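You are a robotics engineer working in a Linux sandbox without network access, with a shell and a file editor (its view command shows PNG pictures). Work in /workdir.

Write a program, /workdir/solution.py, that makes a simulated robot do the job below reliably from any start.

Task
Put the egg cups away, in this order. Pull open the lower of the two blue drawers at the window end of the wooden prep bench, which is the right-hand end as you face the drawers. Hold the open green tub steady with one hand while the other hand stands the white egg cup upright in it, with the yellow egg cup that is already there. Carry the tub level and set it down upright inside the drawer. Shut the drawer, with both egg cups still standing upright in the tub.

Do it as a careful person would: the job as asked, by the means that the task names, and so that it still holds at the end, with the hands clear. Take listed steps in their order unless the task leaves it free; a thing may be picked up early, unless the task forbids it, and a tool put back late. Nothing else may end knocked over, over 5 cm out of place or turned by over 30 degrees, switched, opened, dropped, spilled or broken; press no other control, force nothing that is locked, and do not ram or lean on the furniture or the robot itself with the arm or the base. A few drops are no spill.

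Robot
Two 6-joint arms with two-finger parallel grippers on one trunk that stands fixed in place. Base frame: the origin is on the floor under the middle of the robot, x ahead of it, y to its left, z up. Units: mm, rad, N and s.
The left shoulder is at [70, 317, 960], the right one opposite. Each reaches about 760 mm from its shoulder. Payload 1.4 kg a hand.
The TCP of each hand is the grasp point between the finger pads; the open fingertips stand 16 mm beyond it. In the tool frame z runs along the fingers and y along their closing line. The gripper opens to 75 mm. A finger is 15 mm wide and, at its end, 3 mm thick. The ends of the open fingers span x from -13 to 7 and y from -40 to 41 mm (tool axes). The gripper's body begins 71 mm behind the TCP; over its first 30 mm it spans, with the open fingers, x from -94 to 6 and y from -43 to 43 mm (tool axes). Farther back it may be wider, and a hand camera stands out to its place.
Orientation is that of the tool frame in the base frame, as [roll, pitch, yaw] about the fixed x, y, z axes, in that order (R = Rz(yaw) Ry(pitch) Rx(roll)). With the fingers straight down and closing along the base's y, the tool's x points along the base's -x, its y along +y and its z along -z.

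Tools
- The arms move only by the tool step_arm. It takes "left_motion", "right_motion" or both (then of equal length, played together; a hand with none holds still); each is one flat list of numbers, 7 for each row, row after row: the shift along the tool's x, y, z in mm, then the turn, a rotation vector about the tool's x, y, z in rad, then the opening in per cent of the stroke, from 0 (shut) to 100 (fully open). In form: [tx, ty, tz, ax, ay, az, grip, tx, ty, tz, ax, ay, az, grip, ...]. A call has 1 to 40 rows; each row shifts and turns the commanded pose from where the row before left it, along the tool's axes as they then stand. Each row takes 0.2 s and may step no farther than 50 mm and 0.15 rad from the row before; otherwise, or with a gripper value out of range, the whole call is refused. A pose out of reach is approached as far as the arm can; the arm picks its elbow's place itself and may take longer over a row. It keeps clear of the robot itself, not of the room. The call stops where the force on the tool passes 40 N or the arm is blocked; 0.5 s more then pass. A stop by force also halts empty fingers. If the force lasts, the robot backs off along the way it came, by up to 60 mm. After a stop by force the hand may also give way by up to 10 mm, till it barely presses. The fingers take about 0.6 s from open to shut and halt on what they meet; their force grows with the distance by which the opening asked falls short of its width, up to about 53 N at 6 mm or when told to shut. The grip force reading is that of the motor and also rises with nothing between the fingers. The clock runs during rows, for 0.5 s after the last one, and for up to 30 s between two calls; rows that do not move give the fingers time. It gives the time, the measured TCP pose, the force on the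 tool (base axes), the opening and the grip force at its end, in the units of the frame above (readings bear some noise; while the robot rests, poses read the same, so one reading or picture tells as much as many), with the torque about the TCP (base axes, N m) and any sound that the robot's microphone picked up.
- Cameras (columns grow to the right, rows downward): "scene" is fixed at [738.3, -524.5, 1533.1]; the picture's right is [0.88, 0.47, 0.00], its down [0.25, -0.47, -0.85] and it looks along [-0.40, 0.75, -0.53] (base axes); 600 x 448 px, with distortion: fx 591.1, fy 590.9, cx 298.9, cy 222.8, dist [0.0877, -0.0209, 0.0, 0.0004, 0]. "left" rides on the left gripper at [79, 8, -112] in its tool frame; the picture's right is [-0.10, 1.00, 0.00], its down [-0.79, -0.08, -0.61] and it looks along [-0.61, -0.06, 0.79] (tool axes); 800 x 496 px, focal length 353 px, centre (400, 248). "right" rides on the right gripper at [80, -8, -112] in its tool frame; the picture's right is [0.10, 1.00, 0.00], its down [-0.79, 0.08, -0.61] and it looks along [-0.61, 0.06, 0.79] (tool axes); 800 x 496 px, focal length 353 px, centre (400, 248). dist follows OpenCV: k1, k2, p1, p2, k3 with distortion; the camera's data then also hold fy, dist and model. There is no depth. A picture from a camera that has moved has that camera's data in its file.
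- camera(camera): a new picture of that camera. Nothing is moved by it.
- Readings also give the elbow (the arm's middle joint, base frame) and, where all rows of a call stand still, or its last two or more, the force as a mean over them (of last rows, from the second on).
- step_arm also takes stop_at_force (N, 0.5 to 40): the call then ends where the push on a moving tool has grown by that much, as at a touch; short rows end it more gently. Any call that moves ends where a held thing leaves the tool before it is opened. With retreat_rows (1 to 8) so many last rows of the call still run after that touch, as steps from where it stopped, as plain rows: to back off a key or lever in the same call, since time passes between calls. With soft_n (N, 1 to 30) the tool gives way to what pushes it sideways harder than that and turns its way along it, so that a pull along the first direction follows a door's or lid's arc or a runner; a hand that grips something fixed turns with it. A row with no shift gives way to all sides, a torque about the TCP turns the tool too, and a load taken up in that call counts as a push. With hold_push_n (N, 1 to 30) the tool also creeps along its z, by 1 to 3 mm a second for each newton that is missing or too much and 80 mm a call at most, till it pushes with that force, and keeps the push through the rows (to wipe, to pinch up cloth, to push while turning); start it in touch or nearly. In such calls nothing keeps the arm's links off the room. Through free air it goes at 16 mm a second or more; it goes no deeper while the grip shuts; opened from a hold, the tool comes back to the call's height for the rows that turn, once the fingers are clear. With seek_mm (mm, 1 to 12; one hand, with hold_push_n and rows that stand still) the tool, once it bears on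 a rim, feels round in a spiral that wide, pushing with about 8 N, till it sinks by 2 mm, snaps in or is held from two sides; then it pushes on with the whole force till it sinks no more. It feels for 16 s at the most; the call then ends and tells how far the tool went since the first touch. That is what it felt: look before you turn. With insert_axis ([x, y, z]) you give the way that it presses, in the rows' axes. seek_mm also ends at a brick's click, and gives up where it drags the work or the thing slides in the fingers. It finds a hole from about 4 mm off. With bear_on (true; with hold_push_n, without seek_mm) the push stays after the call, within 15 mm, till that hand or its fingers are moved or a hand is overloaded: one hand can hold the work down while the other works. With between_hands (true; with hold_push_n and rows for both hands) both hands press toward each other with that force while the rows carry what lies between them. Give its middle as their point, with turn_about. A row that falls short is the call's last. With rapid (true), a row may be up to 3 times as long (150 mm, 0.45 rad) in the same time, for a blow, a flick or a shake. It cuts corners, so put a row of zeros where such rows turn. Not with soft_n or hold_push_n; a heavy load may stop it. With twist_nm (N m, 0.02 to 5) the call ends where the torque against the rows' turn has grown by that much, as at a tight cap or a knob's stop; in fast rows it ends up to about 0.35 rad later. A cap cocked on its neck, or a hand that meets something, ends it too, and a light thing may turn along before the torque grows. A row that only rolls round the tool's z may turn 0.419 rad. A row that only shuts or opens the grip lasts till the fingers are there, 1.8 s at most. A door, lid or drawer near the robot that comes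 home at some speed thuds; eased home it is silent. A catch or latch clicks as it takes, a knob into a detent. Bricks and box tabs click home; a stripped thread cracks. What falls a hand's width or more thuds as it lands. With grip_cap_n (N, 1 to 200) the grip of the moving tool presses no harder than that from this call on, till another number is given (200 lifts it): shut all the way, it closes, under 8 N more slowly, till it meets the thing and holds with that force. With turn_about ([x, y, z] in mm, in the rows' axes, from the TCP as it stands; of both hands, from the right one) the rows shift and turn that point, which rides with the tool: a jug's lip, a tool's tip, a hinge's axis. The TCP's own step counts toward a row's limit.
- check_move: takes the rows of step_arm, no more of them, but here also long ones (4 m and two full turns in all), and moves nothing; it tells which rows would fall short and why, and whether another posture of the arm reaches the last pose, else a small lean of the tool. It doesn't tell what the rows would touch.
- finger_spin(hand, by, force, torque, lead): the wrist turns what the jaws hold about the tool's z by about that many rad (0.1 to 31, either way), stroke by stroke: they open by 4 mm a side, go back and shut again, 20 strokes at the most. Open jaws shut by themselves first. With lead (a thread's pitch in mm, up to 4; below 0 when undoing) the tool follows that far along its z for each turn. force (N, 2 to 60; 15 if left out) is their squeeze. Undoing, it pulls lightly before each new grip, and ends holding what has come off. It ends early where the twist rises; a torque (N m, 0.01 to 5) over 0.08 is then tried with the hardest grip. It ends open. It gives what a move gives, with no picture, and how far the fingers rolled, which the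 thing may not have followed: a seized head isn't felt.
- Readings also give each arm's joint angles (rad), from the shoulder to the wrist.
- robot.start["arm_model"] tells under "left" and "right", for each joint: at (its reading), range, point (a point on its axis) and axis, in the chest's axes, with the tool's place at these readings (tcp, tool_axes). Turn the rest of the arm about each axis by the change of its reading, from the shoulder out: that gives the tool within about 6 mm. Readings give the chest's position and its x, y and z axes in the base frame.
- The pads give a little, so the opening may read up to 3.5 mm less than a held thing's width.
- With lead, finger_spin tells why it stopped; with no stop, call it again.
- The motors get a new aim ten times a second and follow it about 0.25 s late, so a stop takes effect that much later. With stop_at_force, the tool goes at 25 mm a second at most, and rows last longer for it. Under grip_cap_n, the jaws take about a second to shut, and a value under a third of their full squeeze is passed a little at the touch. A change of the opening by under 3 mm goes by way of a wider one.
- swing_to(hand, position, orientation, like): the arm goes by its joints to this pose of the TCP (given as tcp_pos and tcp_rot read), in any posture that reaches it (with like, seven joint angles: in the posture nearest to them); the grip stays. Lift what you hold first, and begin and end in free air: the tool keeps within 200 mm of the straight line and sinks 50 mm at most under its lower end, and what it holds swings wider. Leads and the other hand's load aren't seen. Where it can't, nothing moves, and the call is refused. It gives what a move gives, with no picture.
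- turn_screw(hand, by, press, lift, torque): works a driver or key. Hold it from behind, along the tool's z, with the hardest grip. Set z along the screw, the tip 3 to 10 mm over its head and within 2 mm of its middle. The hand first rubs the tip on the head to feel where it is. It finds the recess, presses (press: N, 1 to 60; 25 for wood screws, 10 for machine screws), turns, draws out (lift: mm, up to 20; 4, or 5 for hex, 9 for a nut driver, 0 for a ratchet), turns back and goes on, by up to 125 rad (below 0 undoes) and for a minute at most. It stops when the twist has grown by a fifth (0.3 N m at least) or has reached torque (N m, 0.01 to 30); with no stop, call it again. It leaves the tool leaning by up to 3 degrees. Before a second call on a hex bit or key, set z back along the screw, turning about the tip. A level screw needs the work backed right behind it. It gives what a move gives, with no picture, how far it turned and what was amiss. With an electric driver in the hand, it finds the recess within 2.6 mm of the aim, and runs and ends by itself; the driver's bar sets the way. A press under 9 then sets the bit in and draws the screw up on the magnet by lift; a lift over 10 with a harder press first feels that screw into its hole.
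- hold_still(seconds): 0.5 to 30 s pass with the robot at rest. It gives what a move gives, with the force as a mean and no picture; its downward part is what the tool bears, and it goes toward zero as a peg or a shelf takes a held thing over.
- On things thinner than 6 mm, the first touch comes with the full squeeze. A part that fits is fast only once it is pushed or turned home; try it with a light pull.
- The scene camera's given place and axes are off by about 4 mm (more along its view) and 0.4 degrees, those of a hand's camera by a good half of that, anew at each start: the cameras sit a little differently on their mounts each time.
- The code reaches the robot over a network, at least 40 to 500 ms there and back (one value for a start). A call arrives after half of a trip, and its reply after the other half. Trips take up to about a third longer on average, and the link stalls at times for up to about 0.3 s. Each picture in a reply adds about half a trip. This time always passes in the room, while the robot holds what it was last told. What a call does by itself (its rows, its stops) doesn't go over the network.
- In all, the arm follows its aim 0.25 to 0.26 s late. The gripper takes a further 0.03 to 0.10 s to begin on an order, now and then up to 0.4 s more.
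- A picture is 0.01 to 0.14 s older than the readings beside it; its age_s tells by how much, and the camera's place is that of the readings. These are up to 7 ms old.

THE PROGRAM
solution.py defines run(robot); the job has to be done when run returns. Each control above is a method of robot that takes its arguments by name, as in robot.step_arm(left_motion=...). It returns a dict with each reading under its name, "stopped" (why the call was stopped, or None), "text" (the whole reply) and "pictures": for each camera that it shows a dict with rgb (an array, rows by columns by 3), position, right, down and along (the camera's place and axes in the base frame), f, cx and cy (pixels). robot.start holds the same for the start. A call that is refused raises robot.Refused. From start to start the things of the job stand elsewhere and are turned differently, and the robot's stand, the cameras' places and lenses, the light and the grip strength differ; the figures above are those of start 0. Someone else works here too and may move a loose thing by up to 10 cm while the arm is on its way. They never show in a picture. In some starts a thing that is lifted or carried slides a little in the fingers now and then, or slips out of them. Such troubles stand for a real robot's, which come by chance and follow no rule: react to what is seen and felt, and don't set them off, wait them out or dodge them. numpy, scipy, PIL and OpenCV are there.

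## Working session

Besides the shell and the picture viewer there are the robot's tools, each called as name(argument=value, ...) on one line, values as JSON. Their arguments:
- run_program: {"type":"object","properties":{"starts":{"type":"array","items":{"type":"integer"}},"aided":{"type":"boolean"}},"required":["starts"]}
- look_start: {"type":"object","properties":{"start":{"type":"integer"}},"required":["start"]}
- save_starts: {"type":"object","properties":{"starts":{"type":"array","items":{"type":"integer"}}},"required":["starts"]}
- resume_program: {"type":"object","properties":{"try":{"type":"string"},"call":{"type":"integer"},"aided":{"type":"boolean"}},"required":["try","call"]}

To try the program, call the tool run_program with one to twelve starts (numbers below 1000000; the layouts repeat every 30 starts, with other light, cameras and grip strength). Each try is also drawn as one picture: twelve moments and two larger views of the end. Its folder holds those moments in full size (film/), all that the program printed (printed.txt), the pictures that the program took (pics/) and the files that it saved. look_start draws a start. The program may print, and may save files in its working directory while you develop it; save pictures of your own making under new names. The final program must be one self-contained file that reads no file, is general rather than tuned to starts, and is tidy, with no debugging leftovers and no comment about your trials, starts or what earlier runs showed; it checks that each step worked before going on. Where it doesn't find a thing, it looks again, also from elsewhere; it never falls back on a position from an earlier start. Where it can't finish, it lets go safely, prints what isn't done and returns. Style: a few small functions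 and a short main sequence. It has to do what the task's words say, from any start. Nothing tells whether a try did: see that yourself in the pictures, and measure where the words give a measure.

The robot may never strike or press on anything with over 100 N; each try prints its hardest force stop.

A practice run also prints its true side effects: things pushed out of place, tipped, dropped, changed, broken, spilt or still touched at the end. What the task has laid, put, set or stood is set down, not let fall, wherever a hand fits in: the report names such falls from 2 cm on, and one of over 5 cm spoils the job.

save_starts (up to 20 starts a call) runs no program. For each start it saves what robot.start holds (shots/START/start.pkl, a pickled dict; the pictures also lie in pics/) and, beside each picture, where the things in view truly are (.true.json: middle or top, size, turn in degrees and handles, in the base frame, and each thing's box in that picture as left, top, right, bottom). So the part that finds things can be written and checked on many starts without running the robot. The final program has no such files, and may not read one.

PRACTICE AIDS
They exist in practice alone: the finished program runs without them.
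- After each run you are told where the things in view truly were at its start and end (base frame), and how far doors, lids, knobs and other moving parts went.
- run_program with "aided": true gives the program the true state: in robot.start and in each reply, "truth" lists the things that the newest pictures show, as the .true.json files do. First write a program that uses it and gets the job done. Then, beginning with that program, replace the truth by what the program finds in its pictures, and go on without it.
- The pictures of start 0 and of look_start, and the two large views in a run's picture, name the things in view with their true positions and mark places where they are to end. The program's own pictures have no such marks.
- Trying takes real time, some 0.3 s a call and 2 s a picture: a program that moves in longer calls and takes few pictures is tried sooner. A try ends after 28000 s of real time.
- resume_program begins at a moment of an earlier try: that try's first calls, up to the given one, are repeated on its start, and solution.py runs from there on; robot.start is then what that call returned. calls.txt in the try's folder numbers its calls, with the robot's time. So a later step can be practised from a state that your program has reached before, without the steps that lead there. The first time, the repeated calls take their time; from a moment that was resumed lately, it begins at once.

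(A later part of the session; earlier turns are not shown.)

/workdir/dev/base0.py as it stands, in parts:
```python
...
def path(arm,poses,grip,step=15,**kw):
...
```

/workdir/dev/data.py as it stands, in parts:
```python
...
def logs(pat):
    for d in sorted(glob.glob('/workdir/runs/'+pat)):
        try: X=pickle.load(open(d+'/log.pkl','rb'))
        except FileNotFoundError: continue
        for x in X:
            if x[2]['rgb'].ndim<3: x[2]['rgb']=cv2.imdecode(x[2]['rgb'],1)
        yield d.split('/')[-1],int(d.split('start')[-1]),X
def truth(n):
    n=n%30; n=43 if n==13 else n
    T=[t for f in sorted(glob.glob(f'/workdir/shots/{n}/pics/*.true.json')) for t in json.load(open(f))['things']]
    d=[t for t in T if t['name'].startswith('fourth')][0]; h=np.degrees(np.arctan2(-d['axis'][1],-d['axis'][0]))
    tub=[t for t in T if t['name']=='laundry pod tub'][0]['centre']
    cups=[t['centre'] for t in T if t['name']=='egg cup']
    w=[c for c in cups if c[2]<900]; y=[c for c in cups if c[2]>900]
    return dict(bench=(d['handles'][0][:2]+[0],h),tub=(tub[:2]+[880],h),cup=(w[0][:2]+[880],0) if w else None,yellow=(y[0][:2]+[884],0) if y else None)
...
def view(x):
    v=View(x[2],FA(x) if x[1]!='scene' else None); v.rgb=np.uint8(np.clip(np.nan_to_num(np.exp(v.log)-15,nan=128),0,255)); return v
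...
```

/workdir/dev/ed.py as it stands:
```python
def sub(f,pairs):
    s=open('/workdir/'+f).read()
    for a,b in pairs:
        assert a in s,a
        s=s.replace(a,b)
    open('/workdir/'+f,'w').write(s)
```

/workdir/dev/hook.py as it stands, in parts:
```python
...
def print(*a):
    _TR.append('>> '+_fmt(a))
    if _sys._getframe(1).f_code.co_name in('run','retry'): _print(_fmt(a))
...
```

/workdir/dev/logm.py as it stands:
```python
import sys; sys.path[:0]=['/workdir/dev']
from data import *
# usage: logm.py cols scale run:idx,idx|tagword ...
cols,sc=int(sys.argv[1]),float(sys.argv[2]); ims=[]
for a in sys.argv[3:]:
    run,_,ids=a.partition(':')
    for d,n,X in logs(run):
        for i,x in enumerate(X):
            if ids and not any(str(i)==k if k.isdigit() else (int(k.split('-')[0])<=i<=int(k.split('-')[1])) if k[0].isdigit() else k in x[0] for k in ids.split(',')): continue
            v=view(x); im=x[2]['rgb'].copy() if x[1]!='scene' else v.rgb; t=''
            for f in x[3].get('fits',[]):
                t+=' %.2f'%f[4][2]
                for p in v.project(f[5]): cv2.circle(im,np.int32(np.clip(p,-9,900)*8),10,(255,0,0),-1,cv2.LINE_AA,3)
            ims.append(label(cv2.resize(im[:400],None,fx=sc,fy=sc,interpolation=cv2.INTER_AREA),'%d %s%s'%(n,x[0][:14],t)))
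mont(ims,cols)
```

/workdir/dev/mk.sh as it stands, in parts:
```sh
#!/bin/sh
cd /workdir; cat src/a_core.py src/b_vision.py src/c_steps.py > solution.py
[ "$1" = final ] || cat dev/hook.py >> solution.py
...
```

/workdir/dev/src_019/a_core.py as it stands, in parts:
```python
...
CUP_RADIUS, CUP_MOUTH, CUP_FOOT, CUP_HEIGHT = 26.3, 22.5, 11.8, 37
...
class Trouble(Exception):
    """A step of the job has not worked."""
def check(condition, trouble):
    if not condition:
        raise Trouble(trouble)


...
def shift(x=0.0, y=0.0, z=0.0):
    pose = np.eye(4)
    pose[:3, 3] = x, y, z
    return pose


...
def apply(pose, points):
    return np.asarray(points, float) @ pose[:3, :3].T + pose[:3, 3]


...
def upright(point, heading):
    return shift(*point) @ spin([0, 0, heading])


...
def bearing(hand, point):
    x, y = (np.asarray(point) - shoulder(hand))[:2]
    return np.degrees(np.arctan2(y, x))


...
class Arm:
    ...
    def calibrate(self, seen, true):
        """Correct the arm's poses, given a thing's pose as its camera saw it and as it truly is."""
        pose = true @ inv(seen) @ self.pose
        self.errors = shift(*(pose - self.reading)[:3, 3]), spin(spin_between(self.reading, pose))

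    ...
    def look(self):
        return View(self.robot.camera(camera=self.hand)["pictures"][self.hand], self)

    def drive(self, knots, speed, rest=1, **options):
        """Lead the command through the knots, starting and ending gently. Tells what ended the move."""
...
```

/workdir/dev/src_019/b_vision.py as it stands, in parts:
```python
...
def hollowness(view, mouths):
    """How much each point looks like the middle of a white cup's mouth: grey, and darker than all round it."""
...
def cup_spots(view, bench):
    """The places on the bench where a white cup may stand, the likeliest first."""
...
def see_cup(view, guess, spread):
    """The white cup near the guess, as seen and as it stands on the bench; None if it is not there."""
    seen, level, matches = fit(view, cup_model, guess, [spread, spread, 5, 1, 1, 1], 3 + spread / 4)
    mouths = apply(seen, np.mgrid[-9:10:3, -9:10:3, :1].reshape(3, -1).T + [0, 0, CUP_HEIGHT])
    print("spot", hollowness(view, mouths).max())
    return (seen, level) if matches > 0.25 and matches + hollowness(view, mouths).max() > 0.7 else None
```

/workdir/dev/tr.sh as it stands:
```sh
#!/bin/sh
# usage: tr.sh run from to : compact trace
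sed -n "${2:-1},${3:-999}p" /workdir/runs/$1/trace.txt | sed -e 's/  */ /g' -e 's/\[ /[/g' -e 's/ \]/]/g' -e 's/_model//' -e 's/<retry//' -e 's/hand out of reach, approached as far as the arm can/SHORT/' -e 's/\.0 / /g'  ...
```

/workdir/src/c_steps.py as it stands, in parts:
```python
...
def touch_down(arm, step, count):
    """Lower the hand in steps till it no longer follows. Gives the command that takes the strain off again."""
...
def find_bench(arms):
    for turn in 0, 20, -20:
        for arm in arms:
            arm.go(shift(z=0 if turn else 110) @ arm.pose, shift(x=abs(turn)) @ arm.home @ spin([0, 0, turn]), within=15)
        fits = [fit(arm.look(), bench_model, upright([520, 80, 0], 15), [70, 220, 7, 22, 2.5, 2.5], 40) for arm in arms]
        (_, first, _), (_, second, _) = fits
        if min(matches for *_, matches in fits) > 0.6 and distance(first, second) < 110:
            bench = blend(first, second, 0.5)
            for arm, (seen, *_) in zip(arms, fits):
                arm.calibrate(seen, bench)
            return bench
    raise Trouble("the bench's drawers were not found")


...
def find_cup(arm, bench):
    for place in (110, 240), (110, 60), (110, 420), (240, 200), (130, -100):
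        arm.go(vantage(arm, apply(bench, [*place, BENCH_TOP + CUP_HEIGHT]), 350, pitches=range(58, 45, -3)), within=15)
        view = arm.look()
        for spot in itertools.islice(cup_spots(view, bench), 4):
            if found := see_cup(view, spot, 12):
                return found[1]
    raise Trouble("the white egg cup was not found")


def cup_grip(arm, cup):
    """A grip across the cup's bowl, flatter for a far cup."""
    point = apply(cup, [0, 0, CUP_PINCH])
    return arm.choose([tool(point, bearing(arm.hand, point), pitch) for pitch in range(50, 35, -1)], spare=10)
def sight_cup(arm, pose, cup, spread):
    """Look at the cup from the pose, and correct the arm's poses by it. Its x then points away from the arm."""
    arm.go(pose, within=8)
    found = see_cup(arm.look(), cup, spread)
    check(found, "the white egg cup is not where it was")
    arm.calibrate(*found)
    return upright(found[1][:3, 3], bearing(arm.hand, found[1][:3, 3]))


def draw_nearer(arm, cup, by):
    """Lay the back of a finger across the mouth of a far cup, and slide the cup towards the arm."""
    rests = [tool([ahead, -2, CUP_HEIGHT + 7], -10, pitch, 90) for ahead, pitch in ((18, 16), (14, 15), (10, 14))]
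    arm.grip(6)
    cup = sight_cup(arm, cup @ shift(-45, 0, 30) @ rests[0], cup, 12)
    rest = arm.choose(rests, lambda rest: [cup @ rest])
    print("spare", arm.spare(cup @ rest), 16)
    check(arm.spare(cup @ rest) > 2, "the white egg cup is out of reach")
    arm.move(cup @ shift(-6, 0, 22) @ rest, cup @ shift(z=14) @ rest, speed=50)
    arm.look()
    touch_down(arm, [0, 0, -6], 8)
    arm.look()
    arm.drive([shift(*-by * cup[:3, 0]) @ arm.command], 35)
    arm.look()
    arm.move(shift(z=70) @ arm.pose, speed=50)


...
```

```bash
cd /workdir; python dev/sum.py '02[78]*'; grep -n "cup_model\|spot\|Trying\|pic.*left" runs/028_start97/trace.txt | sed -e 's/  */ /g' | cut -c1-160 | sed -n 5,70p
```

```text
027_start97 t54 Sinf t51 Sinf t96 t96 t57 t97 S24 t88 t90 p50 t83 S-0 t82 t86 p50 t88 c17 s16 c54 s19 c53 s20 c35 s18 <<Trying again: the white egg cup is not where it was>> t88 c17 s16 c51 s16 c93 s13 c85 s71 c89 s48 p50 t84 D+5 t89 cy97 cy94 [-28 -12 3] [-5 44 4] t85 S-5 D-2 t98 cy88 cy++ [-28 -12 3] [-5 42 4] p++ F-2 P282 p98 F-1 P-3 b91 b91 H0.54 | tilt 25 23 | #18 short:hand_over:(1 is at the shoulder); #43 short:sight_cup:the arm is stretched; #44 short:sight_cup:the arm is stretched; #45 short:sight_cup:the arm is stretched; #110 click
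028_start97 t64 Sinf t64 Sinf t96 t96 t50 t98 S18 t87 t90 p50 t90 S-2 t89 t73 p50 t88 c57 s17 c49 s18 <<Trying again: the white egg cup is not where it was>> t88 c58 s19 c54 s13 <<Trying again: the white egg cup is not where it was>> t88 c17 s17 c57 s15 c46 s21 <<Trying again: the white egg cup is not where it was>> t88 c17 s18 c52 s13 c15 s14 c44 s14 c91 s77 c83 s76 c86 s49 p50 t84 D-1 t88 cy99 cy94 [-27 -25 4 ] [-4 43 4] t90 S-2 D+4 t98 cy90 cy++ [-28 -25 3] [-5 41 4] p++ F-2 P283 p89 F-0 P-1 b90 b94 H0.26 | tilt 24 21 | #20 short:hand_over:(1 is at the shoulder); #123 click
58: #41 [pic 9 left] egg[635, 224, 898] t0 y126.0 lau[457, 12, 847] t1 y129.0 egg[449, -26, 841] t1 y129.0
61: #43 [pic 10 left] egg[635, 224, 898] t0 y126.0 lau[457, 12, 847] t1 y129.0 egg[449, -26, 841] t1 y129.0
62: fit cup_model q 0.57 seen [828. 115.9 878.9] head -0.0 lean 0.2 d [ 6.5 -4.7 -1.1]
63:>> spot 0.17
65: #45 [pic 11 left] egg[635, 224, 898] t0 y126.0 lau[457, 12, 847] t1 y129.0 egg[449, -26, 841] t1 y129.0
66: fit cup_model q 0.49 seen [836.6 111.3 877.5] head -0.0 lean 0.3 d [ 7.9 -4.5 -2.5]
67:>> spot 0.18
68:>> Trying again: the white egg cup is not where it was
71: #48 [pic 12 left] egg[635, 224, 898] t0 y126.0 lau[458, 12, 847] t1 y129.0 egg[450, -26, 841] t1 y129.0
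74: #50 [pic 13 left] egg[635, 224, 898] t0 y126.0 lau[458, 12, 847] t1 y129.0 egg[450, -26, 841] t1 y129.0
75: fit cup_model q 0.58 seen [827.4 114.9 878.6] head -0.0 lean 0.2 d [ 6. -2.6 -1.4]
76:>> spot 0.19
78: #52 [pic 14 left] egg[635, 224, 898] t0 y126.0 lau[458, 12, 848] t1 y129.0 egg[450, -26, 842] t1 y129.0
79: fit cup_model q 0.54 seen [836.2 111.6 877.2] head -0.0 lean 0.4 d [ 7.9 -3.1 -2.8]
80:>> spot 0.13
81:>> Trying again: the white egg cup is not where it was
84: #55 [pic 15 left] egg[635, 224, 898] t0 y126.0 lau[458, 11, 847] t1 y129.0 egg[450, -27, 841] t1 y129.0
87: #57 [pic 16 left] egg[635, 224, 898] t0 y126.0 lau[459, 11, 847] t1 y129.0 egg[450, -27, 841] t1 y129.0
88: fit cup_model q 0.17 seen [821.5 43.6 875.5] head -0.0 lean 0.4 d [-4.4 1.1 -4.5]
89:>> spot 0.17
90: fit cup_model q 0.57 seen [826.5 113.9 878.7] head -0.0 lean 0.2 d [ 5. -6.7 -1.3]
91:>> spot 0.15
93: #59 [pic 17 left] egg[635, 224, 898] t0 y126.0 lau[459, 11, 847] t1 y129.0 egg[451, -27, 841] t1 y129.0
94: fit cup_model q 0.46 seen [835.6 111.4 880.2] head -0.0 lean 0.1 d [ 8.2 -2.6 0.2]
95:>> spot 0.21
96:>> Trying again: the white egg cup is not where it was
99: #62 [pic 18 left] egg[635, 224, 898] t0 y126.0 lau[459, 11, 847] t1 y129.0 egg[451, -27, 841] t2 y129.0
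102: #64 [pic 19 left] egg[635, 224, 898] t0 y126.0 lau[459, 11, 847] t2 y129.0 egg[451, -27, 841] t2 y129.0
103: fit cup_model q 0.17 seen [823.8 43.8 874.7] head -0.0 lean 0.5 d [-5.1 1.4 -5.3]
104:>> spot 0.18
105: fit cup_model q 0.52 seen [824.7 116.8 880.8] head -0.0 lean 0.1 d [ 6.1 -6.8 0.8]
106:>> spot 0.13
108: #66 [pic 20 left] egg[635, 224, 898] t0 y126.0 lau[459, 11, 847] t2 y129.0 egg[451, -27, 841] t2 y129.0
109: fit cup_model q 0.15 seen [804.9 26.6 874.7] head -0.0 lean 0.5 d [-5.7 -1.2 -5.3]
110:>> spot 0.14
111: fit cup_model q 0.44 seen [808.9 91.8 877.1] head -0.0 lean 0.4 d [ 8.8 -8.2 -2.9]
112:>> spot 0.14
114: #68 [pic 21 left] egg[635, 224, 898] t0 y126.0 lau[459, 11, 847] t2 y129.0 egg[451, -27, 841] t2 y129.0
115: fit cup_model q 0.91 seen [630.1 224.6 877.9] head 0.0 lean 0.4 d [ 1.4 -5. -2.1]
116:>> spot 0.77
118: #70 [pic 22 left] egg[635, 224, 898] t0 y126.0 lau[459, 11, 847] t2 y129.0 egg[451, -27, 841] t2 y129.0
119: fit cup_model q 0.83 seen [628.6 219.1 876.5] head -0.0 lean 0.3 d [-2.2 -7.1 -3.5]
120:>> spot 0.76
123: #73 [pic 23 left] egg[635, 224, 898] t0 y126.0 lau[459, 11, 847] t2 y129.0 egg[451, -27, 841] t2 y129.0
124: fit cup_model q 0.86 seen [628.8 220.6 883.2] head -8.0 lean 0.7 d [0.1 0.7 3.2]
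125:>> spot 0.49
132: #79 [pic 24 left] egg[428, 46, 907] t2 y98.0 lau[459, 11, 847] t2 y129.0 egg[451, -27, 841] t2 y129.0
143: #88 [pic 25 left] egg[429, 38, 839] t1 y98.0 lau[459, 8, 844] t1 y129.0 egg[452, -30, 839] t1 y129.0
```

```bash
cd /workdir; python dev/logm.py 2 0.8 '028_start97:10,11,19,21'; sh dev/tr.sh 028_start97 56 66
```

```text
 #39 146.1 r go<carry [512 -45 845] w 2.4 
 #40 149.8 l go<stand_cup [386 56 953] w 74.7 
 #41 [pic 9 left] egg[635, 224, 898] t0 y126 lau[457, 12, 847] t1 y129 egg[449, -26, 841] t1 y129.0
 fit tub q 0.88 seen [449.4 0.3 817.8] head 39.3 lean 0.7 d [-1.3 0.2 3.]
 #42 153.6 l go<find_cup<fetch_cup [544 160 1077] w 74.7 
 #43 [pic 10 left] egg[635, 224, 898] t0 y126 lau[457, 12, 847] t1 y129 egg[449, -26, 841] t1 y129.0
 fit cup q 0.57 seen [828. 115.9 878.9] head -0 lean 0.2 d [6.5 -4.7 -1.1]
>> spot 0.17
 #44 156.4 l go<sight_cup<fetch_cup [582 169 1090] w 74.7 
 #45 [pic 11 left] egg[635, 224, 898] t0 y126 lau[457, 12, 847] t1 y129 egg[449, -26, 841] t1 y129.0
 fit cup q 0.49 seen [836.6 111.3 877.5] head -0 lean 0.3 d [7.9 -4.5 -2.5]
```

View /workdir/dev/m.png

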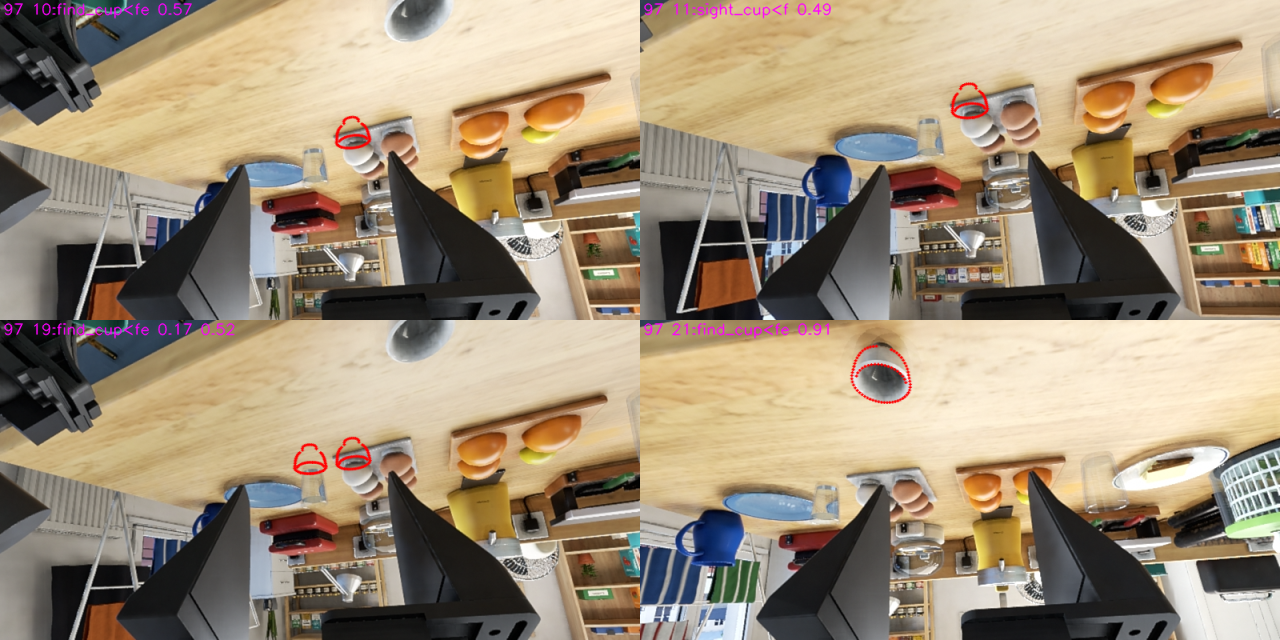

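```bash
cd /workdir; cat > dev/z37.py <<'EOF'
import sys; sys.path[:0]=['/workdir/dev']
from data import *
rows=[]
for pat in ('01[6-9]*','02[4-8]*'):
  for d,n,X in logs(pat):
    for i,x in enumerate(X):
        F=[f for f in x[3].get('fits',[]) if f[0]=='cup_model']
        if not F: continue
        v=view(x); T=[t['centre'] for t in x[3]['truth'] if t['name']=='egg cup' and 890<t['centre'][2]<900]
        for f in F:
            seen,_,m=f[4]
            mouths = apply(seen, np.mgrid[-9:10:3, -9:10:3, :1].reshape(3, -1).T + [0, 0, CUP_HEIGHT])
            h=hollowness(v,mouths).max(); e=min([norm(seen[:2,3]-t[:2]) for t in T] or [999])
            rows.append((d,i,x[0].split(':')[1][:4],norm(seen[:3,3]-v.eye),m,h,e))
for kind,lo,hi in (('find',0,999),('sigh',185,999),('sigh',0,185)):
    R=[r for r in rows if r[2]==kind and lo<r[3]<hi]
    t=sorted([r for r in R if r[6]<35],key=lambda r:r[4]+r[5]); f=sorted([r for r in R if r[6]>=35],key=lambda r:-r[4]-r[5])
    print(kind,lo,len(t),len(f))
    print('  true ',' '.join('%s:%d(%.2f %.2f)'%(r[0][1:3]+'_'+r[0][9:],r[1],r[4],r[5]) for r in t[:9]))
    print('  false',' '.join('%s:%d(%.2f %.2f)'%(r[0][1:3]+'_'+r[0][9:],r[1],r[4],r[5]) for r in f[:9]))
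print([(n,np.round(apply(inv(upright(*truth(n)['bench'])),truth(n)['cup'][0])[:2]).astype(int).tolist()) for n in range(30) if truth(n)['cup']])
EOF
python dev/z37.py
```

```text
find 0 59 67
  true  16_38:13(0.24 0.15) 16_38:40(0.47 0.25) 18_67:10(0.64 0.23) 16_38:30(0.33 0.67) 16_38:37(0.32 0.71) 19_90:13(0.76 0.28) 16_38:24(0.34 0.70) 18_61:11(0.89 0.16) 27_97:14(0.93 0.13)
  false 18_73:14(0.94 0.67) 18_60:13(0.85 0.36) 28_97:13(0.58 0.19) 28_97:10(0.57 0.17) 27_97:10(0.54 0.19) 25_97:15(0.54 0.19) 28_97:16(0.57 0.15) 25_97:18(0.54 0.15) 19_100:11(0.55 0.14)
sigh 185 51 8
  true  18_60:14(0.42 0.34) 17_52:13(0.54 0.29) 19_90:15(0.44 0.39) 19_90:14(0.33 0.52) 18_67:12(0.65 0.33) 18_60:19(0.73 0.28) 17_52:12(0.55 0.47) 19_116:14(0.38 0.65) 18_81:12(0.75 0.31)
  false 27_97:11(0.53 0.20) 28_97:17(0.46 0.21) 28_97:14(0.54 0.13) 28_97:11(0.49 0.18) 25_97:16(0.43 0.20) 27_97:12(0.35 0.18) 18_60:15(0.27 0.18) 17_38:13(0.24 0.04)
sigh 0 15 0
  true  19_116:15(0.38 0.36) 17_49:13(0.74 0.10) 17_51:20(0.68 0.20) 18_81:19(0.68 0.23) 18_79:13(0.77 0.26) 18_80:13(0.71 0.34) 18_60:20(0.59 0.55) 19_108:12(0.86 0.34) 19_104:16(0.82 0.44)
  false 
[(0, [225, 188]), (1, [42, 292]), (2, [96, 267]), (3, [131, 325]), (4, [37, 342]), (5, [173, 184]), (6, [139, 298]), (7, [43, 325]), (8, [95, 322]), (9, [109, 261]), (10, [156, 323]), (11, [144, 239]), (12, [85, 230]), (13, [194, 150]), (14, [189, 107]), (15, [130, 261]), (16, [104, 288]), (17, [39, 219]), (18, [118, 285]), (19, [200, 159]), (20, [148, 229]), (21, [222, 164]), (22, [186, 257]), (23, [65, 282]), (24, [70, 256]), (25, [137, 332]), (26, [180, 200]), (27, [53, 238]), (28, [96, 317]), (29, [56, 229])]
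```

```bash
cd /workdir; python - <<'EOF'
import sys; sys.path[:0]=['dev']
from ed import sub
sub('src/b_vision.py',[
('''    """The white cup near the guess, as seen and as it stands on the bench; None if it is not there."""
''','''    """The white cup near the guess: as seen, as it stands on the bench, and how much it looks like one."""
'''),
('''    print("spot", hollowness(view, mouths).max())
    return (seen, level) if matches > 0.25 and matches + hollowness(view, mouths).max() > 0.7 else None
''','''    print("spot", hollowness(view, mouths).max())
    return seen, level, matches + hollowness(view, mouths).max() if matches > 0.25 else 0
'''),
])
sub('src/c_steps.py',[
('''    for place in (110, 240), (110, 60), (110, 420), (240, 200), (130, -100):
''','''    """Look over the bench till the white cup is plain to see; else take what is most like it."""
    cup, best = None, 0.6
    for place in (75, 250), (220, 190), (70, 90), (70, 420), (110, -100):
'''),
('''        for spot in itertools.islice(cup_spots(view, bench), 4):
            if found := see_cup(view, spot, 12):
                return found[1]
    raise Trouble("the white egg cup was not found")
''','''        for spot in itertools.islice(cup_spots(view, bench), 4):
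            _, level, likeness = see_cup(view, spot, 12)
            if likeness > 0.9:
                return level
            if likeness > best:
                cup, best = level, likeness
    check(cup is not None, "the white egg cup was not found")
    return cup
'''),
('''    found = see_cup(arm.look(), cup, spread)
    check(found, "the white egg cup is not where it was")
    arm.calibrate(*found)
    return upright(found[1][:3, 3], bearing(arm.hand, found[1][:3, 3]))
''','''    seen, level, likeness = see_cup(arm.look(), cup, spread)
    check(likeness > 0.7, "the white egg cup is not where it was")
    arm.calibrate(seen, level)
    return upright(level[:3, 3], bearing(arm.hand, level[:3, 3]))
'''),
('''    arm.look()
    touch_down(arm, [0, 0, -6], 8)
    arm.look()
    arm.drive([shift(*-by * cup[:3, 0]) @ arm.command], 35)
    arm.look()
''','''    touch_down(arm, [0, 0, -6], 8)
    arm.drive([shift(*-by * cup[:3, 0]) @ arm.command], 35)
'''),
])
EOF
sh dev/mk.sh
```

```text
(no output)
```

run_program(starts=[120,127,133,134,139,141,121,124,131,137,142,149], aided=true)

```text
start 120: the program ran to its end; ended at 296 s after 126 calls; force stops 0; side effects: none; picture: runs/029_start120/film.png
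truly, at the start (base frame, mm): fourth lower bench drawer from the left middle [646.0, 503.0, 619.0], slid to 0.0 (shut 0.0, open 405.0); egg cup middle [516.0, 639.0, 898.0], turned 95.0 degrees; laundry pod tub middle [530.0, 417.0, 907.0], turned 135.0 degrees; third upper bench drawer from the left middle [339.0, 810.0, 754.0], slid to 0.0 (shut 0.0, open 405.0); egg cup middle [559.0, 410.0, 902.0], turned 135.0 degrees; third lower bench drawer from the left middle [339.0, 810.0, 619.0], slid to -0.0 (shut 0.0, open 405.0); egg middle [522.0, 758.0, 913.0], turned -39.0 degrees; egg middle [571.0, 708.0, 913.0], turned -37.0 degrees
truly, at the end (base frame, mm): fourth lower bench drawer from the left middle [646.0, 503.0, 619.0], slid to -0.0 (shut 0.0, open 405.0)
truly, parts that move: fourth lower bench drawer from the left slides from 0 (shut) to 405 (open) mm: 0 at the start, 0 to 375.1 on the way, -0 at the end; third upper bench drawer from the left slides from 0 (shut) to 405 (open) mm: 0 at the start, 0 to 0 on the way, 0 at the end; third lower bench drawer from the left slides from 0 (shut) to 405 (open) mm: -0 at the start, -0 to -0 on the way, -0 at the end; fourth upper bench drawer from the left slides from 0 (shut) to 405 (open) mm: 0 at the start, 0 to 0 on the way, 0 at the end

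start 127: the program ran to its end; ended at 228 s after 106 calls; force stops 0; side effects: none; picture: runs/029_start127/film.png
truly, at the start (base frame, mm): fourth lower bench drawer from the left middle [812.0, -101.0, 619.0], slid to 0.0 (shut 0.0, open 405.0); egg cup middle [635.0, 224.0, 898.0], turned 126.0 degrees; laundry pod tub middle [670.0, -80.0, 907.0], turned 90.0 degrees; pod tub top [670.0, -80.0, 884.0], turned 90.0 degrees; egg cup middle [685.0, -105.0, 902.0], turned 90.0 degrees; third upper bench drawer from the left middle [813.0, 333.0, 754.0], slid to 0.0 (shut 0.0, open 405.0)
truly, at the end (base frame, mm): fourth lower bench drawer from the left middle [812.0, -101.0, 619.0], slid to 0.3 (shut 0.0, open 405.0); egg cup middle [862.0, -72.0, 620.0], turned 56.0 degrees; laundry pod tub middle [867.0, -118.0, 625.0], turned 89.0 degrees
truly, parts that move: fourth lower bench drawer from the left slides from 0 (shut) to 405 (open) mm: 0 at the start, 0 to 366.2 on the way, 0.3 at the end; third upper bench drawer from the left slides from 0 (shut) to 405 (open) mm: 0 at the start, 0 to 0 on the way, 0 at the end; fourth upper bench drawer from the left slides from 0 (shut) to 405 (open) mm: 0 at the start, 0 to 0 on the way, 0 at the end

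start 133: the program ran to its end; ended at 220 s after 103 calls; force stops 0; side effects: egg cup tipped; picture: runs/029_start133/film.png
truly, at the start (base frame, mm): fourth lower bench drawer from the left middle [610.0, 538.0, 619.0], slid to 0.0 (shut 0.0, open 405.0); egg cup middle [486.0, 626.0, 898.0], turned 172.0 degrees; laundry pod tub middle [497.0, 460.0, 907.0], turned 135.0 degrees; egg cup middle [525.0, 450.0, 902.0], turned 135.0 degrees; third upper bench drawer from the left middle [304.0, 845.0, 754.0], slid to 0.0 (shut 0.0, open 405.0); egg middle [486.0, 793.0, 913.0], turned -39.0 degrees; egg middle [536.0, 744.0, 913.0], turned -37.0 degrees; third lower bench drawer from the left middle [303.0, 845.0, 619.0], slid to -0.0 (shut 0.0, open 405.0)
truly, at the end (base frame, mm): fourth lower bench drawer from the left middle [364.0, 292.0, 619.0], slid to 348.0 (shut 0.0, open 405.0); egg cup middle [366.0, 295.0, 620.0], turned 103.0 degrees; laundry pod tub middle [400.0, 275.0, 625.0], turned 137.0 degrees; pod tub top [400.0, 275.0, 602.0], turned 137.0 degrees; fourth lower bench drawer from the left top [404.0, 332.0, 598.0], turned -45.0 degrees
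truly, parts that move: fourth lower bench drawer from the left slides from 0 (shut) to 405 (open) mm: 0 at the start, 0 to 348 on the way, 348 at the end; third upper bench drawer from the left slides from 0 (shut) to 405 (open) mm: 0 at the start, 0 to 0 on the way, 0 at the end; third lower bench drawer from the left slides from 0 (shut) to 405 (open) mm: -0 at the start, -0 to -0 on the way, -0 at the end; fourth upper bench drawer from the left slides from 0 (shut) to 405 (open) mm: 0 at the start, 0 to 0 on the way, 0 at the end
Stopped: two upright egg cups are not seen in the tub. Not done: stowing the tub, shutting the drawer.

start 134: the program ran to its end; ended at 268 s after 118 calls; force stops 0; side effects: none; picture: runs/029_start134/film.png
truly, at the start (base frame, mm): fourth lower bench drawer from the left middle [575.0, 503.0, 619.0], slid to 0.0 (shut 0.0, open 405.0); egg cup middle [477.0, 556.0, 898.0], turned -39.0 degrees; laundry pod tub middle [460.0, 417.0, 907.0], turned 135.0 degrees; pod tub top [460.0, 417.0, 884.0], turned 135.0 degrees; third upper bench drawer from the left middle [268.0, 810.0, 754.0], slid to 0.0 (shut 0.0, open 405.0); egg cup middle [488.0, 410.0, 902.0], turned 135.0 degrees; egg middle [451.0, 758.0, 913.0], turned -39.0 degrees; egg middle [500.0, 708.0, 913.0], turned -37.0 degrees; third lower bench drawer from the left middle [268.0, 810.0, 619.0], slid to -0.0 (shut 0.0, open 405.0); orange half middle [378.0, 884.0, 911.0], turned 135.0 degrees; egg middle [490.0, 797.0, 913.0], turned -30.0 degrees; water measure middle [569.0, 648.0, 918.0], turned 135.0 degrees; egg tray middle [516.0, 771.0, 888.0], turned 135.0 degrees; egg middle [539.0, 748.0, 913.0], turned -41.0 degrees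; fourth upper bench drawer from the left middle [575.0, 503.0, 754.0], slid to 0.0 (shut 0.0, open 405.0); orange half middle [309.0, 952.0, 911.0], turned 135.0 degrees
truly, at the end (base frame, mm): fourth lower bench drawer from the left middle [575.0, 503.0, 619.0], slid to -0.0 (shut 0.0, open 405.0)
truly, parts that move: fourth lower bench drawer from the left slides from 0 (shut) to 405 (open) mm: 0 at the start, 0 to 324.9 on the way, -0 at the end; third upper bench drawer from the left slides from 0 (shut) to 405 (open) mm: 0 at the start, 0 to 0 on the way, 0 at the end; third lower bench drawer from the left slides from 0 (shut) to 405 (open) mm: -0 at the start, -0 to -0 on the way, -0 at the end; fourth upper bench drawer from the left slides from 0 (shut) to 405 (open) mm: 0 at the start, 0 to 0 on the way, 0 at the end

start 139: the program ran to its end; ended at 295 s after 123 calls; force stops 0; side effects: none; picture: runs/029_start139/film.png
truly, at the start (base frame, mm): fourth lower bench drawer from the left middle [762.0, -51.0, 619.0], slid to 0.0 (shut 0.0, open 405.0); egg cup middle [742.0, 108.0, 898.0], turned 15.0 degrees; laundry pod tub middle [620.0, -30.0, 907.0], turned 90.0 degrees; pod tub top [620.0, -30.0, 884.0], turned 90.0 degrees; egg cup middle [635.0, -55.0, 902.0], turned 90.0 degrees; third upper bench drawer from the left middle [763.0, 383.0, 754.0], slid to 0.0 (shut 0.0, open 405.0)
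truly, at the end (base frame, mm): fourth lower bench drawer from the left middle [762.0, -51.0, 619.0], slid to -0.0 (shut 0.0, open 405.0); egg cup middle [812.0, -21.0, 620.0], turned -46.0 degrees; laundry pod tub middle [812.0, -64.0, 625.0], turned 90.0 degrees
truly, parts that move: fourth lower bench drawer from the left slides from 0 (shut) to 405 (open) mm: 0 at the start, 0 to 347.8 on the way, -0 at the end; third upper bench drawer from the left slides from 0 (shut) to 405 (open) mm: 0 at the start, 0 to 0 on the way, 0 at the end; fourth upper bench drawer from the left slides from 0 (shut) to 405 (open) mm: 0 at the start, 0 to 0 on the way, 0 at the end

start 141: the program ran to its end; ended at 269 s after 121 calls; force stops 0; side effects: none; picture: runs/029_start141/film.png
truly, at the start (base frame, mm): fourth lower bench drawer from the left middle [762.0, -101.0, 619.0], slid to 0.0 (shut 0.0, open 405.0); egg cup middle [764.0, 63.0, 898.0], turned 165.0 degrees; laundry pod tub middle [620.0, -80.0, 907.0], turned 90.0 degrees; egg cup middle [635.0, -105.0, 902.0], turned 90.0 degrees; third upper bench drawer from the left middle [763.0, 333.0, 754.0], slid to 0.0 (shut 0.0, open 405.0); fourth upper bench drawer from the left middle [763.0, -101.0, 754.0], slid to 0.0 (shut 0.0, open 405.0)
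truly, at the end (base frame, mm): fourth lower bench drawer from the left middle [762.0, -101.0, 619.0], slid to 0.0 (shut 0.0, open 405.0); egg cup middle [815.0, -88.0, 620.0], turned 104.0 degrees; laundry pod tub middle [815.0, -126.0, 625.0], turned 91.0 degrees
truly, parts that move: fourth lower bench drawer from the left slides from 0 (shut) to 405 (open) mm: 0 at the start, 0 to 353.8 on the way, 0 at the end; third upper bench drawer from the left slides from 0 (shut) to 405 (open) mm: 0 at the start, 0 to 0 on the way, 0 at the end; fourth upper bench drawer from the left slides from 0 (shut) to 405 (open) mm: 0 at the start, 0 to 0 on the way, 0 at the end

start 121: the program ran to its end; ended at 235 s after 105 calls; force stops 0; side effects: none; picture: runs/029_start121/film.png
truly, at the start (base frame, mm): fourth lower bench drawer from the left middle [712.0, -151.0, 619.0], slid to 0.0 (shut 0.0, open 405.0); egg cup middle [534.0, 141.0, 898.0], turned -120.0 degrees; laundry pod tub middle [570.0, -130.0, 907.0], turned 90.0 degrees; egg cup middle [585.0, -155.0, 902.0], turned 90.0 degrees; third upper bench drawer from the left middle [713.0, 283.0, 754.0], slid to 0.0 (shut 0.0, open 405.0); fourth upper bench drawer from the left middle [713.0, -151.0, 754.0], slid to 0.0 (shut 0.0, open 405.0); third lower bench drawer from the left middle [712.0, 283.0, 619.0], slid to -0.0 (shut 0.0, open 405.0); orange half middle [842.0, 258.0, 911.0], turned 90.0 degrees; orange half middle [842.0, 355.0, 911.0], turned 90.0 degrees
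truly, at the end (base frame, mm): fourth lower bench drawer from the left middle [712.0, -151.0, 619.0], slid to 0.0 (shut 0.0, open 405.0); egg cup middle [737.0, -120.0, 620.0], turned 173.0 degrees; laundry pod tub middle [739.0, -169.0, 625.0], turned 89.0 degrees
truly, parts that move: fourth lower bench drawer from the left slides from 0 (shut) to 405 (open) mm: 0 at the start, 0 to 305.3 on the way, 0 at the end; third upper bench drawer from the left slides from 0 (shut) to 405 (open) mm: 0 at the start, 0 to 0 on the way, 0 at the end; fourth upper bench drawer from the left slides from 0 (shut) to 405 (open) mm: 0 at the start, 0 to 0 on the way, 0 at the end; third lower bench drawer from the left slides from 0 (shut) to 405 (open) mm: -0 at the start, -0 to -0 on the way, -0 at the end

start 124: the program ran to its end; ended at 231 s after 106 calls; force stops 0; side effects: none; picture: runs/029_start124/film.png
truly, at the start (base frame, mm): fourth lower bench drawer from the left middle [762.0, -51.0, 619.0], slid to 0.0 (shut 0.0, open 405.0); egg cup middle [579.0, 291.0, 898.0], turned -85.0 degrees; laundry pod tub middle [620.0, -30.0, 907.0], turned 90.0 degrees; pod tub top [620.0, -30.0, 884.0], turned 90.0 degrees; egg cup middle [635.0, -55.0, 902.0], turned 90.0 degrees; third upper bench drawer from the left middle [763.0, 383.0, 754.0], slid to 0.0 (shut 0.0, open 405.0)
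truly, at the end (base frame, mm): fourth lower bench drawer from the left middle [762.0, -51.0, 619.0], slid to 0.2 (shut 0.0, open 405.0); egg cup middle [805.0, -20.0, 620.0], turned -157.0 degrees; laundry pod tub middle [808.0, -66.0, 625.0], turned 89.0 degrees
truly, parts that move: fourth lower bench drawer from the left slides from 0 (shut) to 405 (open) mm: 0 at the start, 0 to 335.7 on the way, 0.2 at the end; third upper bench drawer from the left slides from 0 (shut) to 405 (open) mm: 0 at the start, 0 to 0 on the way, 0 at the end; fourth upper bench drawer from the left slides from 0 (shut) to 405 (open) mm: 0 at the start, 0 to 0 on the way, 0 at the end

start 131: the program ran to its end; ended at 290 s after 133 calls; force stops 0; side effects: none; picture: runs/029_start131/film.png
truly, at the start (base frame, mm): fourth lower bench drawer from the left middle [681.0, 467.0, 619.0], slid to 0.0 (shut 0.0, open 405.0); egg cup middle [458.0, 583.0, 898.0], turned 92.0 degrees; laundry pod tub middle [566.0, 382.0, 907.0], turned 135.0 degrees; pod tub top [566.0, 382.0, 884.0], turned 135.0 degrees; third upper bench drawer from the left middle [374.0, 775.0, 754.0], slid to 0.0 (shut 0.0, open 405.0); third lower bench drawer from the left middle [374.0, 774.0, 619.0], slid to -0.0 (shut 0.0, open 405.0); egg middle [557.0, 723.0, 913.0], turned -39.0 degrees; orange half middle [484.0, 849.0, 911.0], turned 135.0 degrees
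truly, at the end (base frame, mm): fourth lower bench drawer from the left middle [681.0, 467.0, 619.0], slid to 0.0 (shut 0.0, open 405.0)
truly, parts that move: fourth lower bench drawer from the left slides from 0 (shut) to 405 (open) mm: 0 at the start, 0 to 380.5 on the way, 0 at the end; third upper bench drawer from the left slides from 0 (shut) to 405 (open) mm: 0 at the start, 0 to 0 on the way, 0 at the end; third lower bench drawer from the left slides from 0 (shut) to 405 (open) mm: -0 at the start, -0 to -0 on the way, -0 at the end; fourth upper bench drawer from the left slides from 0 (shut) to 405 (open) mm: 0 at the start, 0 to 0 on the way, 0 at the end
Trying again: the left hand has missed its grip

start 137: the program ran to its end; ended at 235 s after 107 calls; force stops 0; side effects: none; picture: runs/029_start137/film.png
truly, at the start (base frame, mm): fourth lower bench drawer from the left middle [712.0, -51.0, 619.0], slid to 0.0 (shut 0.0, open 405.0); egg cup middle [531.0, 168.0, 898.0], turned 76.0 degrees; laundry pod tub middle [570.0, -30.0, 907.0], turned 90.0 degrees; pod tub top [570.0, -30.0, 884.0], turned 90.0 degrees; egg cup middle [585.0, -55.0, 902.0], turned 90.0 degrees; third upper bench drawer from the left middle [713.0, 383.0, 754.0], slid to 0.0 (shut 0.0, open 405.0); egg middle [805.0, 217.0, 913.0], turned -84.0 degrees; third lower bench drawer from the left middle [712.0, 383.0, 619.0], slid to -0.0 (shut 0.0, open 405.0); fourth upper bench drawer from the left middle [713.0, -51.0, 754.0], slid to 0.0 (shut 0.0, open 405.0); egg middle [805.0, 147.0, 913.0], turned -82.0 degrees
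truly, at the end (base frame, mm): fourth lower bench drawer from the left middle [712.0, -51.0, 619.0], slid to -0.0 (shut 0.0, open 405.0); egg cup middle [743.0, -17.0, 620.0], turned 7.0 degrees; laundry pod tub middle [742.0, -66.0, 625.0], turned 89.0 degrees
truly, parts that move: fourth lower bench drawer from the left slides from 0 (shut) to 405 (open) mm: 0 at the start, 0 to 309.2 on the way, -0 at the end; third upper bench drawer from the left slides from 0 (shut) to 405 (open) mm: 0 at the start, 0 to 0 on the way, 0 at the end; third lower bench drawer from the left slides from 0 (shut) to 405 (open) mm: -0 at the start, -0 to -0 on the way, -0 at the end; fourth upper bench drawer from the left slides from 0 (shut) to 405 (open) mm: 0 at the start, 0 to 0 on the way, 0 at the end

start 142: the program ran to its end; ended at 260 s after 109 calls; force stops 0; side effects: none; picture: runs/029_start142/film.png
truly, at the start (base frame, mm): fourth lower bench drawer from the left middle [712.0, -51.0, 619.0], slid to 0.0 (shut 0.0, open 405.0); egg cup middle [678.0, 206.0, 898.0], turned -90.0 degrees; laundry pod tub middle [570.0, -30.0, 907.0], turned 90.0 degrees; pod tub top [570.0, -30.0, 884.0], turned 90.0 degrees; egg cup middle [585.0, -55.0, 902.0], turned 90.0 degrees; third upper bench drawer from the left middle [713.0, 383.0, 754.0], slid to 0.0 (shut 0.0, open 405.0); egg middle [805.0, 217.0, 913.0], turned -84.0 degrees; third lower bench drawer from the left middle [712.0, 383.0, 619.0], slid to -0.0 (shut 0.0, open 405.0); fourth upper bench drawer from the left middle [713.0, -51.0, 754.0], slid to 0.0 (shut 0.0, open 405.0); egg middle [805.0, 147.0, 913.0], turned -82.0 degrees; orange half middle [842.0, 358.0,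 911.0], turned 90.0 degrees
truly, at the end (base frame, mm): fourth lower bench drawer from the left middle [712.0, -51.0, 619.0], slid to 0.2 (shut 0.0, open 405.0); egg cup middle [736.0, -22.0, 620.0], turned -163.0 degrees; laundry pod tub middle [737.0, -62.0, 625.0], turned 88.0 degrees
truly, parts that move: fourth lower bench drawer from the left slides from 0 (shut) to 405 (open) mm: 0 at the start, 0 to 295 on the way, 0.2 at the end; third upper bench drawer from the left slides from 0 (shut) to 405 (open) mm: 0 at the start, 0 to 0 on the way, 0 at the end; third lower bench drawer from the left slides from 0 (shut) to 405 (open) mm: -0 at the start, -0 to -0 on the way, -0 at the end; fourth upper bench drawer from the left slides from 0 (shut) to 405 (open) mm: 0 at the start, 0 to 0 on the way, 0 at the end

start 149: the program ran to its end; ended at 326 s after 126 calls; force stops 0; side effects: none; picture: runs/029_start149/film.png
truly, at the start (base frame, mm): fourth lower bench drawer from the left middle [812.0, -151.0, 619.0], slid to 0.0 (shut 0.0, open 405.0); egg cup middle [648.0, 78.0, 898.0], turned 73.0 degrees; laundry pod tub middle [670.0, -130.0, 907.0], turned 90.0 degrees; pod tub top [670.0, -130.0, 884.0], turned 90.0 degrees; egg cup middle [685.0, -155.0, 902.0], turned 90.0 degrees; third upper bench drawer from the left middle [813.0, 283.0, 754.0], slid to 0.0 (shut 0.0, open 405.0)
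truly, at the end (base frame, mm): fourth lower bench drawer from the left middle [812.0, -151.0, 619.0], slid to 0.5 (shut 0.0, open 405.0); egg cup middle [886.0, -122.0, 620.0], turned 40.0 degrees; laundry pod tub middle [891.0, -163.0, 625.0], turned 90.0 degrees
truly, parts that move: fourth lower bench drawer from the left slides from 0 (shut) to 405 (open) mm: 0 at the start, 0 to 368.7 on the way, 0.5 at the end; third upper bench drawer from the left slides from 0 (shut) to 405 (open) mm: 0 at the start, 0 to 0 on the way, 0 at the end; fourth upper bench drawer from the left slides from 0 (shut) to 405 (open) mm: 0 at the start, 0 to 0 on the way, 0 at the end
Trying again: the white egg cup is not where it was
```

```bash
cd /workdir; python dev/sum.py '029*' | cut -c1-520; grep -n "follow_tub\|carry<stow\|set_down<stow\|<set_down\|pic.*right\|slid\|down\|cups" runs/029_start133/trace.txt | tail -22 | sed -e 's/  */ /g' | cut -c1-190
```

```text
029_start120 b80 b98 b84 b88 P322 p++ F-4 P381 t99 t96 t99 p50 t93 S-1 t97 S-1 t90 t91 p36 t84 S-2 t88 c87 s30 c36 s51 c44 s32 p50 t84 D-5 t88 cy87 cy94 [ 15 -23 4] [-1 48 4] t98 S-1 D+5 t++ cy++ cy99 [ 14 -25 4] [-2 47 4] p99 F-1 P272 p99 F+3 P-2 b86 b94 H0.15 | tilt 4 4 | #119 click
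029_start121 b90 b93 b87 b72 P251 p99 F-1 P309 t++ t++ t++ p50 t97 S-0 t89 S-0 t89 c89 s80 c89 s40 c84 s45 p50 t83 D-3 t88 cy94 cy99 [ 15 -25 4] [-2 49 4] t90 S-1 D+1 t++ cy++ cy++ [ 14 -25 4] [-2 48 4] p99 F+3 P207 p99 F-5 P-4 b88 b93 H1.88 | tilt 2 2 | #99 click
029_start124 b94 b86 b89 b80 P290 p++ F-1 P333 t++ t++ t++ p50 t96 S0 t92 S1 t89 c85 s73 c75 s67 c84 s47 p50 t83 D-2 t90 cy99 cy94 [ 16 -16 4] [-3 46 4] t95 S1 D-4 t99 cy++ cy99 [ 15 -18 4] [-4 44 4] p99 F+0 P235 p99 F-1 P0 b91 b96 H0.03 | tilt 2 9 | #99 click
029_start127 b95 b96 b85 b76 P326 p++ F+2 P369 t++ t99 t++ p42 t96 S-0 t92 S0 t88 c79 s79 c81 s73 c82 s50 p50 t83 D-2 t89 cy99 cy93 [ 15 -25 4] [-5 46 4] t92 S0 D+0 t97 cy++ cy97 [ 14 -26 4] [-6 44 4] p++ F+0 P272 p98 F-0 P-2 b93 b94 H0.60 | tilt 2 3 | #100 click
029_start131 b80 b99 b84 b88 P365 p++ F-2 P382 t92 t67 t69 <<Trying again: the left hand has missed its grip>> t92 t98 t90 p50 t88 S-1 t75 S-3 t92 t92 p36 t94 S0 t89 c74 s37 c66 s71 c77 s33 p50 t84 D-4 t85 cy90 cy81 [ 22 -21 4] [-2 50 4] t92 S0 D+10 t++ cy++ cy++ [ 22 -22 4] [-4 51 4] p++ F-1 P307 p96 F-7 P-5 b85 b94 H0.24 | tilt 4 4 | #26 short:retry:(1 is at the shoulder); #120 short:retry:(1 is at the shoulder); #127 click
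029_start133 b91 b90 b88 b88 P265 p98 F-8 P359 t++ t++ t++ p50 t94 S-1 t91 S-0 t84 t87 p38 t94 S5 t91 c88 s39 c81 s80 c75 s45 p50 t83 D-3 t89 cy51 cy++ [ 5 -24 4] [-8 39 4] t93 cy67 cy++ [ 1 -20 4] [-9 40 4] t87 S4 D+20 t96 cy93 cy94 [-10 39 5] [-10 39 4] t99 cy97 cy97 [-10 38 5] [-9 39 4] <<Stopped: two upright egg cups are not seen in the tub. Not done: stowing the tub, shutting the drawer.>> | tilt 4 61 | #43 short:pinch_tub:uld meet the other arm; #99 short:check_cups:uld meet the other arm; #102 short:go:uld m
029_start134 b90 b93 b86 b87 P228 p98 F-1 P328 t98 t++ t93 p50 t96 S-2 t94 S2 t83 t94 p40 t96 S7 t91 c84 s19 c86 s33 c75 s42 p50 t84 D-2 t90 cy90 cy94 [ 14 -23 4] [-2 47 4] t++ S0 D+14 t++ cy++ cy99 [ 14 -26 4] [-2 46 4] p94 F+0 P200 p99 F-6 P-4 b90 b96 H0.26 | tilt 3 3 | #112 click
029_start137 b90 b86 b89 b76 P260 p96 F+1 P315 t83 t99 t96 p50 t91 S0 t82 S0 t90 c91 s68 c86 s66 c85 s42 p50 t74 D-3 t85 cy97 cy94 [ 15 -24 4] [-0 49 4] t92 S0 D+2 t94 cy99 cy96 [ 14 -26 4] [-0 48 4] p96 F+2 P220 p98 F-7 P-4 b87 b96 H-0.02 | tilt 3 3 | #101 click
029_start139 b89 b81 b90 b80 P288 p99 F+4 P356 t++ t++ t96 p50 t97 S-0 t90 S6 t90 c90 s47 c81 s42 c70 s09 p16 c84 s49 c76 s51 c81 s42 p50 t82 D-6 t91 cy94 cy94 [ 16 -25 4] [ 0 43 4] t96 S-2 D-1 t95 cy97 cy++ [ 14 -27 4] [-0 41 4] p++ F-0 P234 p98 F-5 P-2 b90 b91 H0.14 | tilt 2 2 | #116 click
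029_start141 b91 b85 b89 b79 P283 p++ F+4 P359 t95 t96 t++ p50 t97 S-0 t96 S-0 t89 c81 s33 c73 s36 c93 s39 p16 c61 s65 c59 s59 c63 s21 p39 t82 D+2 t90 cy93 cy93 [ 15 -23 4] [ 1 39 4] t99 S-0 D-2 t98 cy++ cy++ [ 14 -25 4] [ 0 38 4] p99 F+2 P237 p83 F-9 P-1 b90 b96 H0.90 | tilt 1 1 | #115 click
029_start142 b95 b91 b86 b74 P244 p98 F+1 P301 t99 t96 t99 p50 t96 S1 t87 S0 t91 c90 s76 c72 s62 c72 s42 p50 t80 D-4 t89 cy97 cy97 [ 16 -24 4] [-2 41 4] t92 S0 D+3 t99 cy++ cy++ [ 14 -25 4] [-3 40 4] p96 F+1 P199 p99 F-2 P-0 b91 b98 H0.13 | tilt 2 2 | #102 click
029_start149 b97 b98 b88 b80 P342 p++ F+3 P375 t++ t99 t99 p42 t96 S0 t88 S0 t90 c90 s71 c00 s00 <<Trying again: the white egg cup is not where it was>> t88 c99 s62 c99 s51 c86 s47 p16 c97 s64 c94 s53 c95 s52 p42 t84 D-2 t90 cy99 cy97 [ 16 -25 4] [-4 41 4] t94 S6 D+12 t++ cy++ cy99 [ 16 -26 4] [-5 40 4] p++ F-1 P286 p98 F-3 P0 b92 b89 H0.26 | tilt 7 7 | #119 click
117: #82 175.5 l go<check_cups<stand_cup [ 335 50 1015] lag [ 0.6 -3.1 -1.5] w 61.2 
122:>> cups [ 1.8 -20.9 4.1] 0.67 [-9.1 40.3 4.2] 1.00
124: #85 186.5 r go<carry<stow_tub [454 229 679] lag [ -3.9 -9. -11.5] w 2.2 
125: #86 [pic 20 right] egg[356, 287, 647] t2 y103.0 lau[390, 267, 653] t2 y137.0 egg[416, 252, 649] t61 y119.0
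127:>> slid 4.70
128: #87 189.1 r go<carry<set_down [457 233 667] lag [ -3.8 -11. -13.5] w 2.2 
129: #88 190.9 r touch_down<set_down<stow_tub [456 233 661] lag [ -3.3 -10.5 -13.6] w 2.2 
130: #89 192.7 r touch_down<set_down<stow_tub [456 232 657] lag [ -2.7 -10. -11.8] w 2.2 
131: #90 194.7 r touch_down<set_down<stow_tub [458 235 658] lag [ 0.7 -6.1 -4.8] w 2.2 
132: #91 196.5 r set_down<stow_tub [460 238 660] lag [ -1.7 -8.4 -11. ] w 2.2 
133:>> down [ 3.6 -1.5 19.5]
134: #92 198.1 r grip<set_down<stow_tub [463 242 666] lag [ 0.8 -4.1 -5.4] w 24.1 
135: #93 200.7 r set_down<stow_tub [458 235 712] lag [ 1.1 -5.3 -14.7] w 24.1 
137: #95 205.5 r go<check_cups<stow_tub [339 247 767] lag [ 3.3 -1.1 1.6] w 24.1 
138: #96 206.5 r go<check_cups<stow_tub [338 246 751] lag [ 3.7 -0.6 1.3] w 24.1 
139: #97 [pic 21 right] egg[366, 295, 620] t0 y103.0 lau[400, 275, 625] t0 y137.0 egg[432, 270, 622] t60 y170.0
143:>> cups [-10.9 39.1 5.2] 0.93 [-10.2 39.3 4.5] 0.94
144: #98 209.9 r go<check_cups<stow_tub [309 214 793] lag [ 3.1 -4.5 -13.4] w 24.1 
145: #99 210.7 r go<check_cups<stow_tub [310 216 802] lag [ 3. -6.4 -19.2] w 24.1 right hand out of reach, approached as far as the arm can: row 1 (row 1: the arm would meet the other arm; s
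146: #100 [pic 22 right] egg[366, 295, 620] t0 y103.0 lau[400, 275, 625] t0 y137.0 egg[432, 270, 622] t60 y170.0
150:>> cups [-10.3 38.6 5.1] 0.97 [-9.6 39. 4.2] 0.97
151:>> Stopped: two upright egg cups are not seen in the tub. Not done: stowing the tub, shutting the drawer.
```

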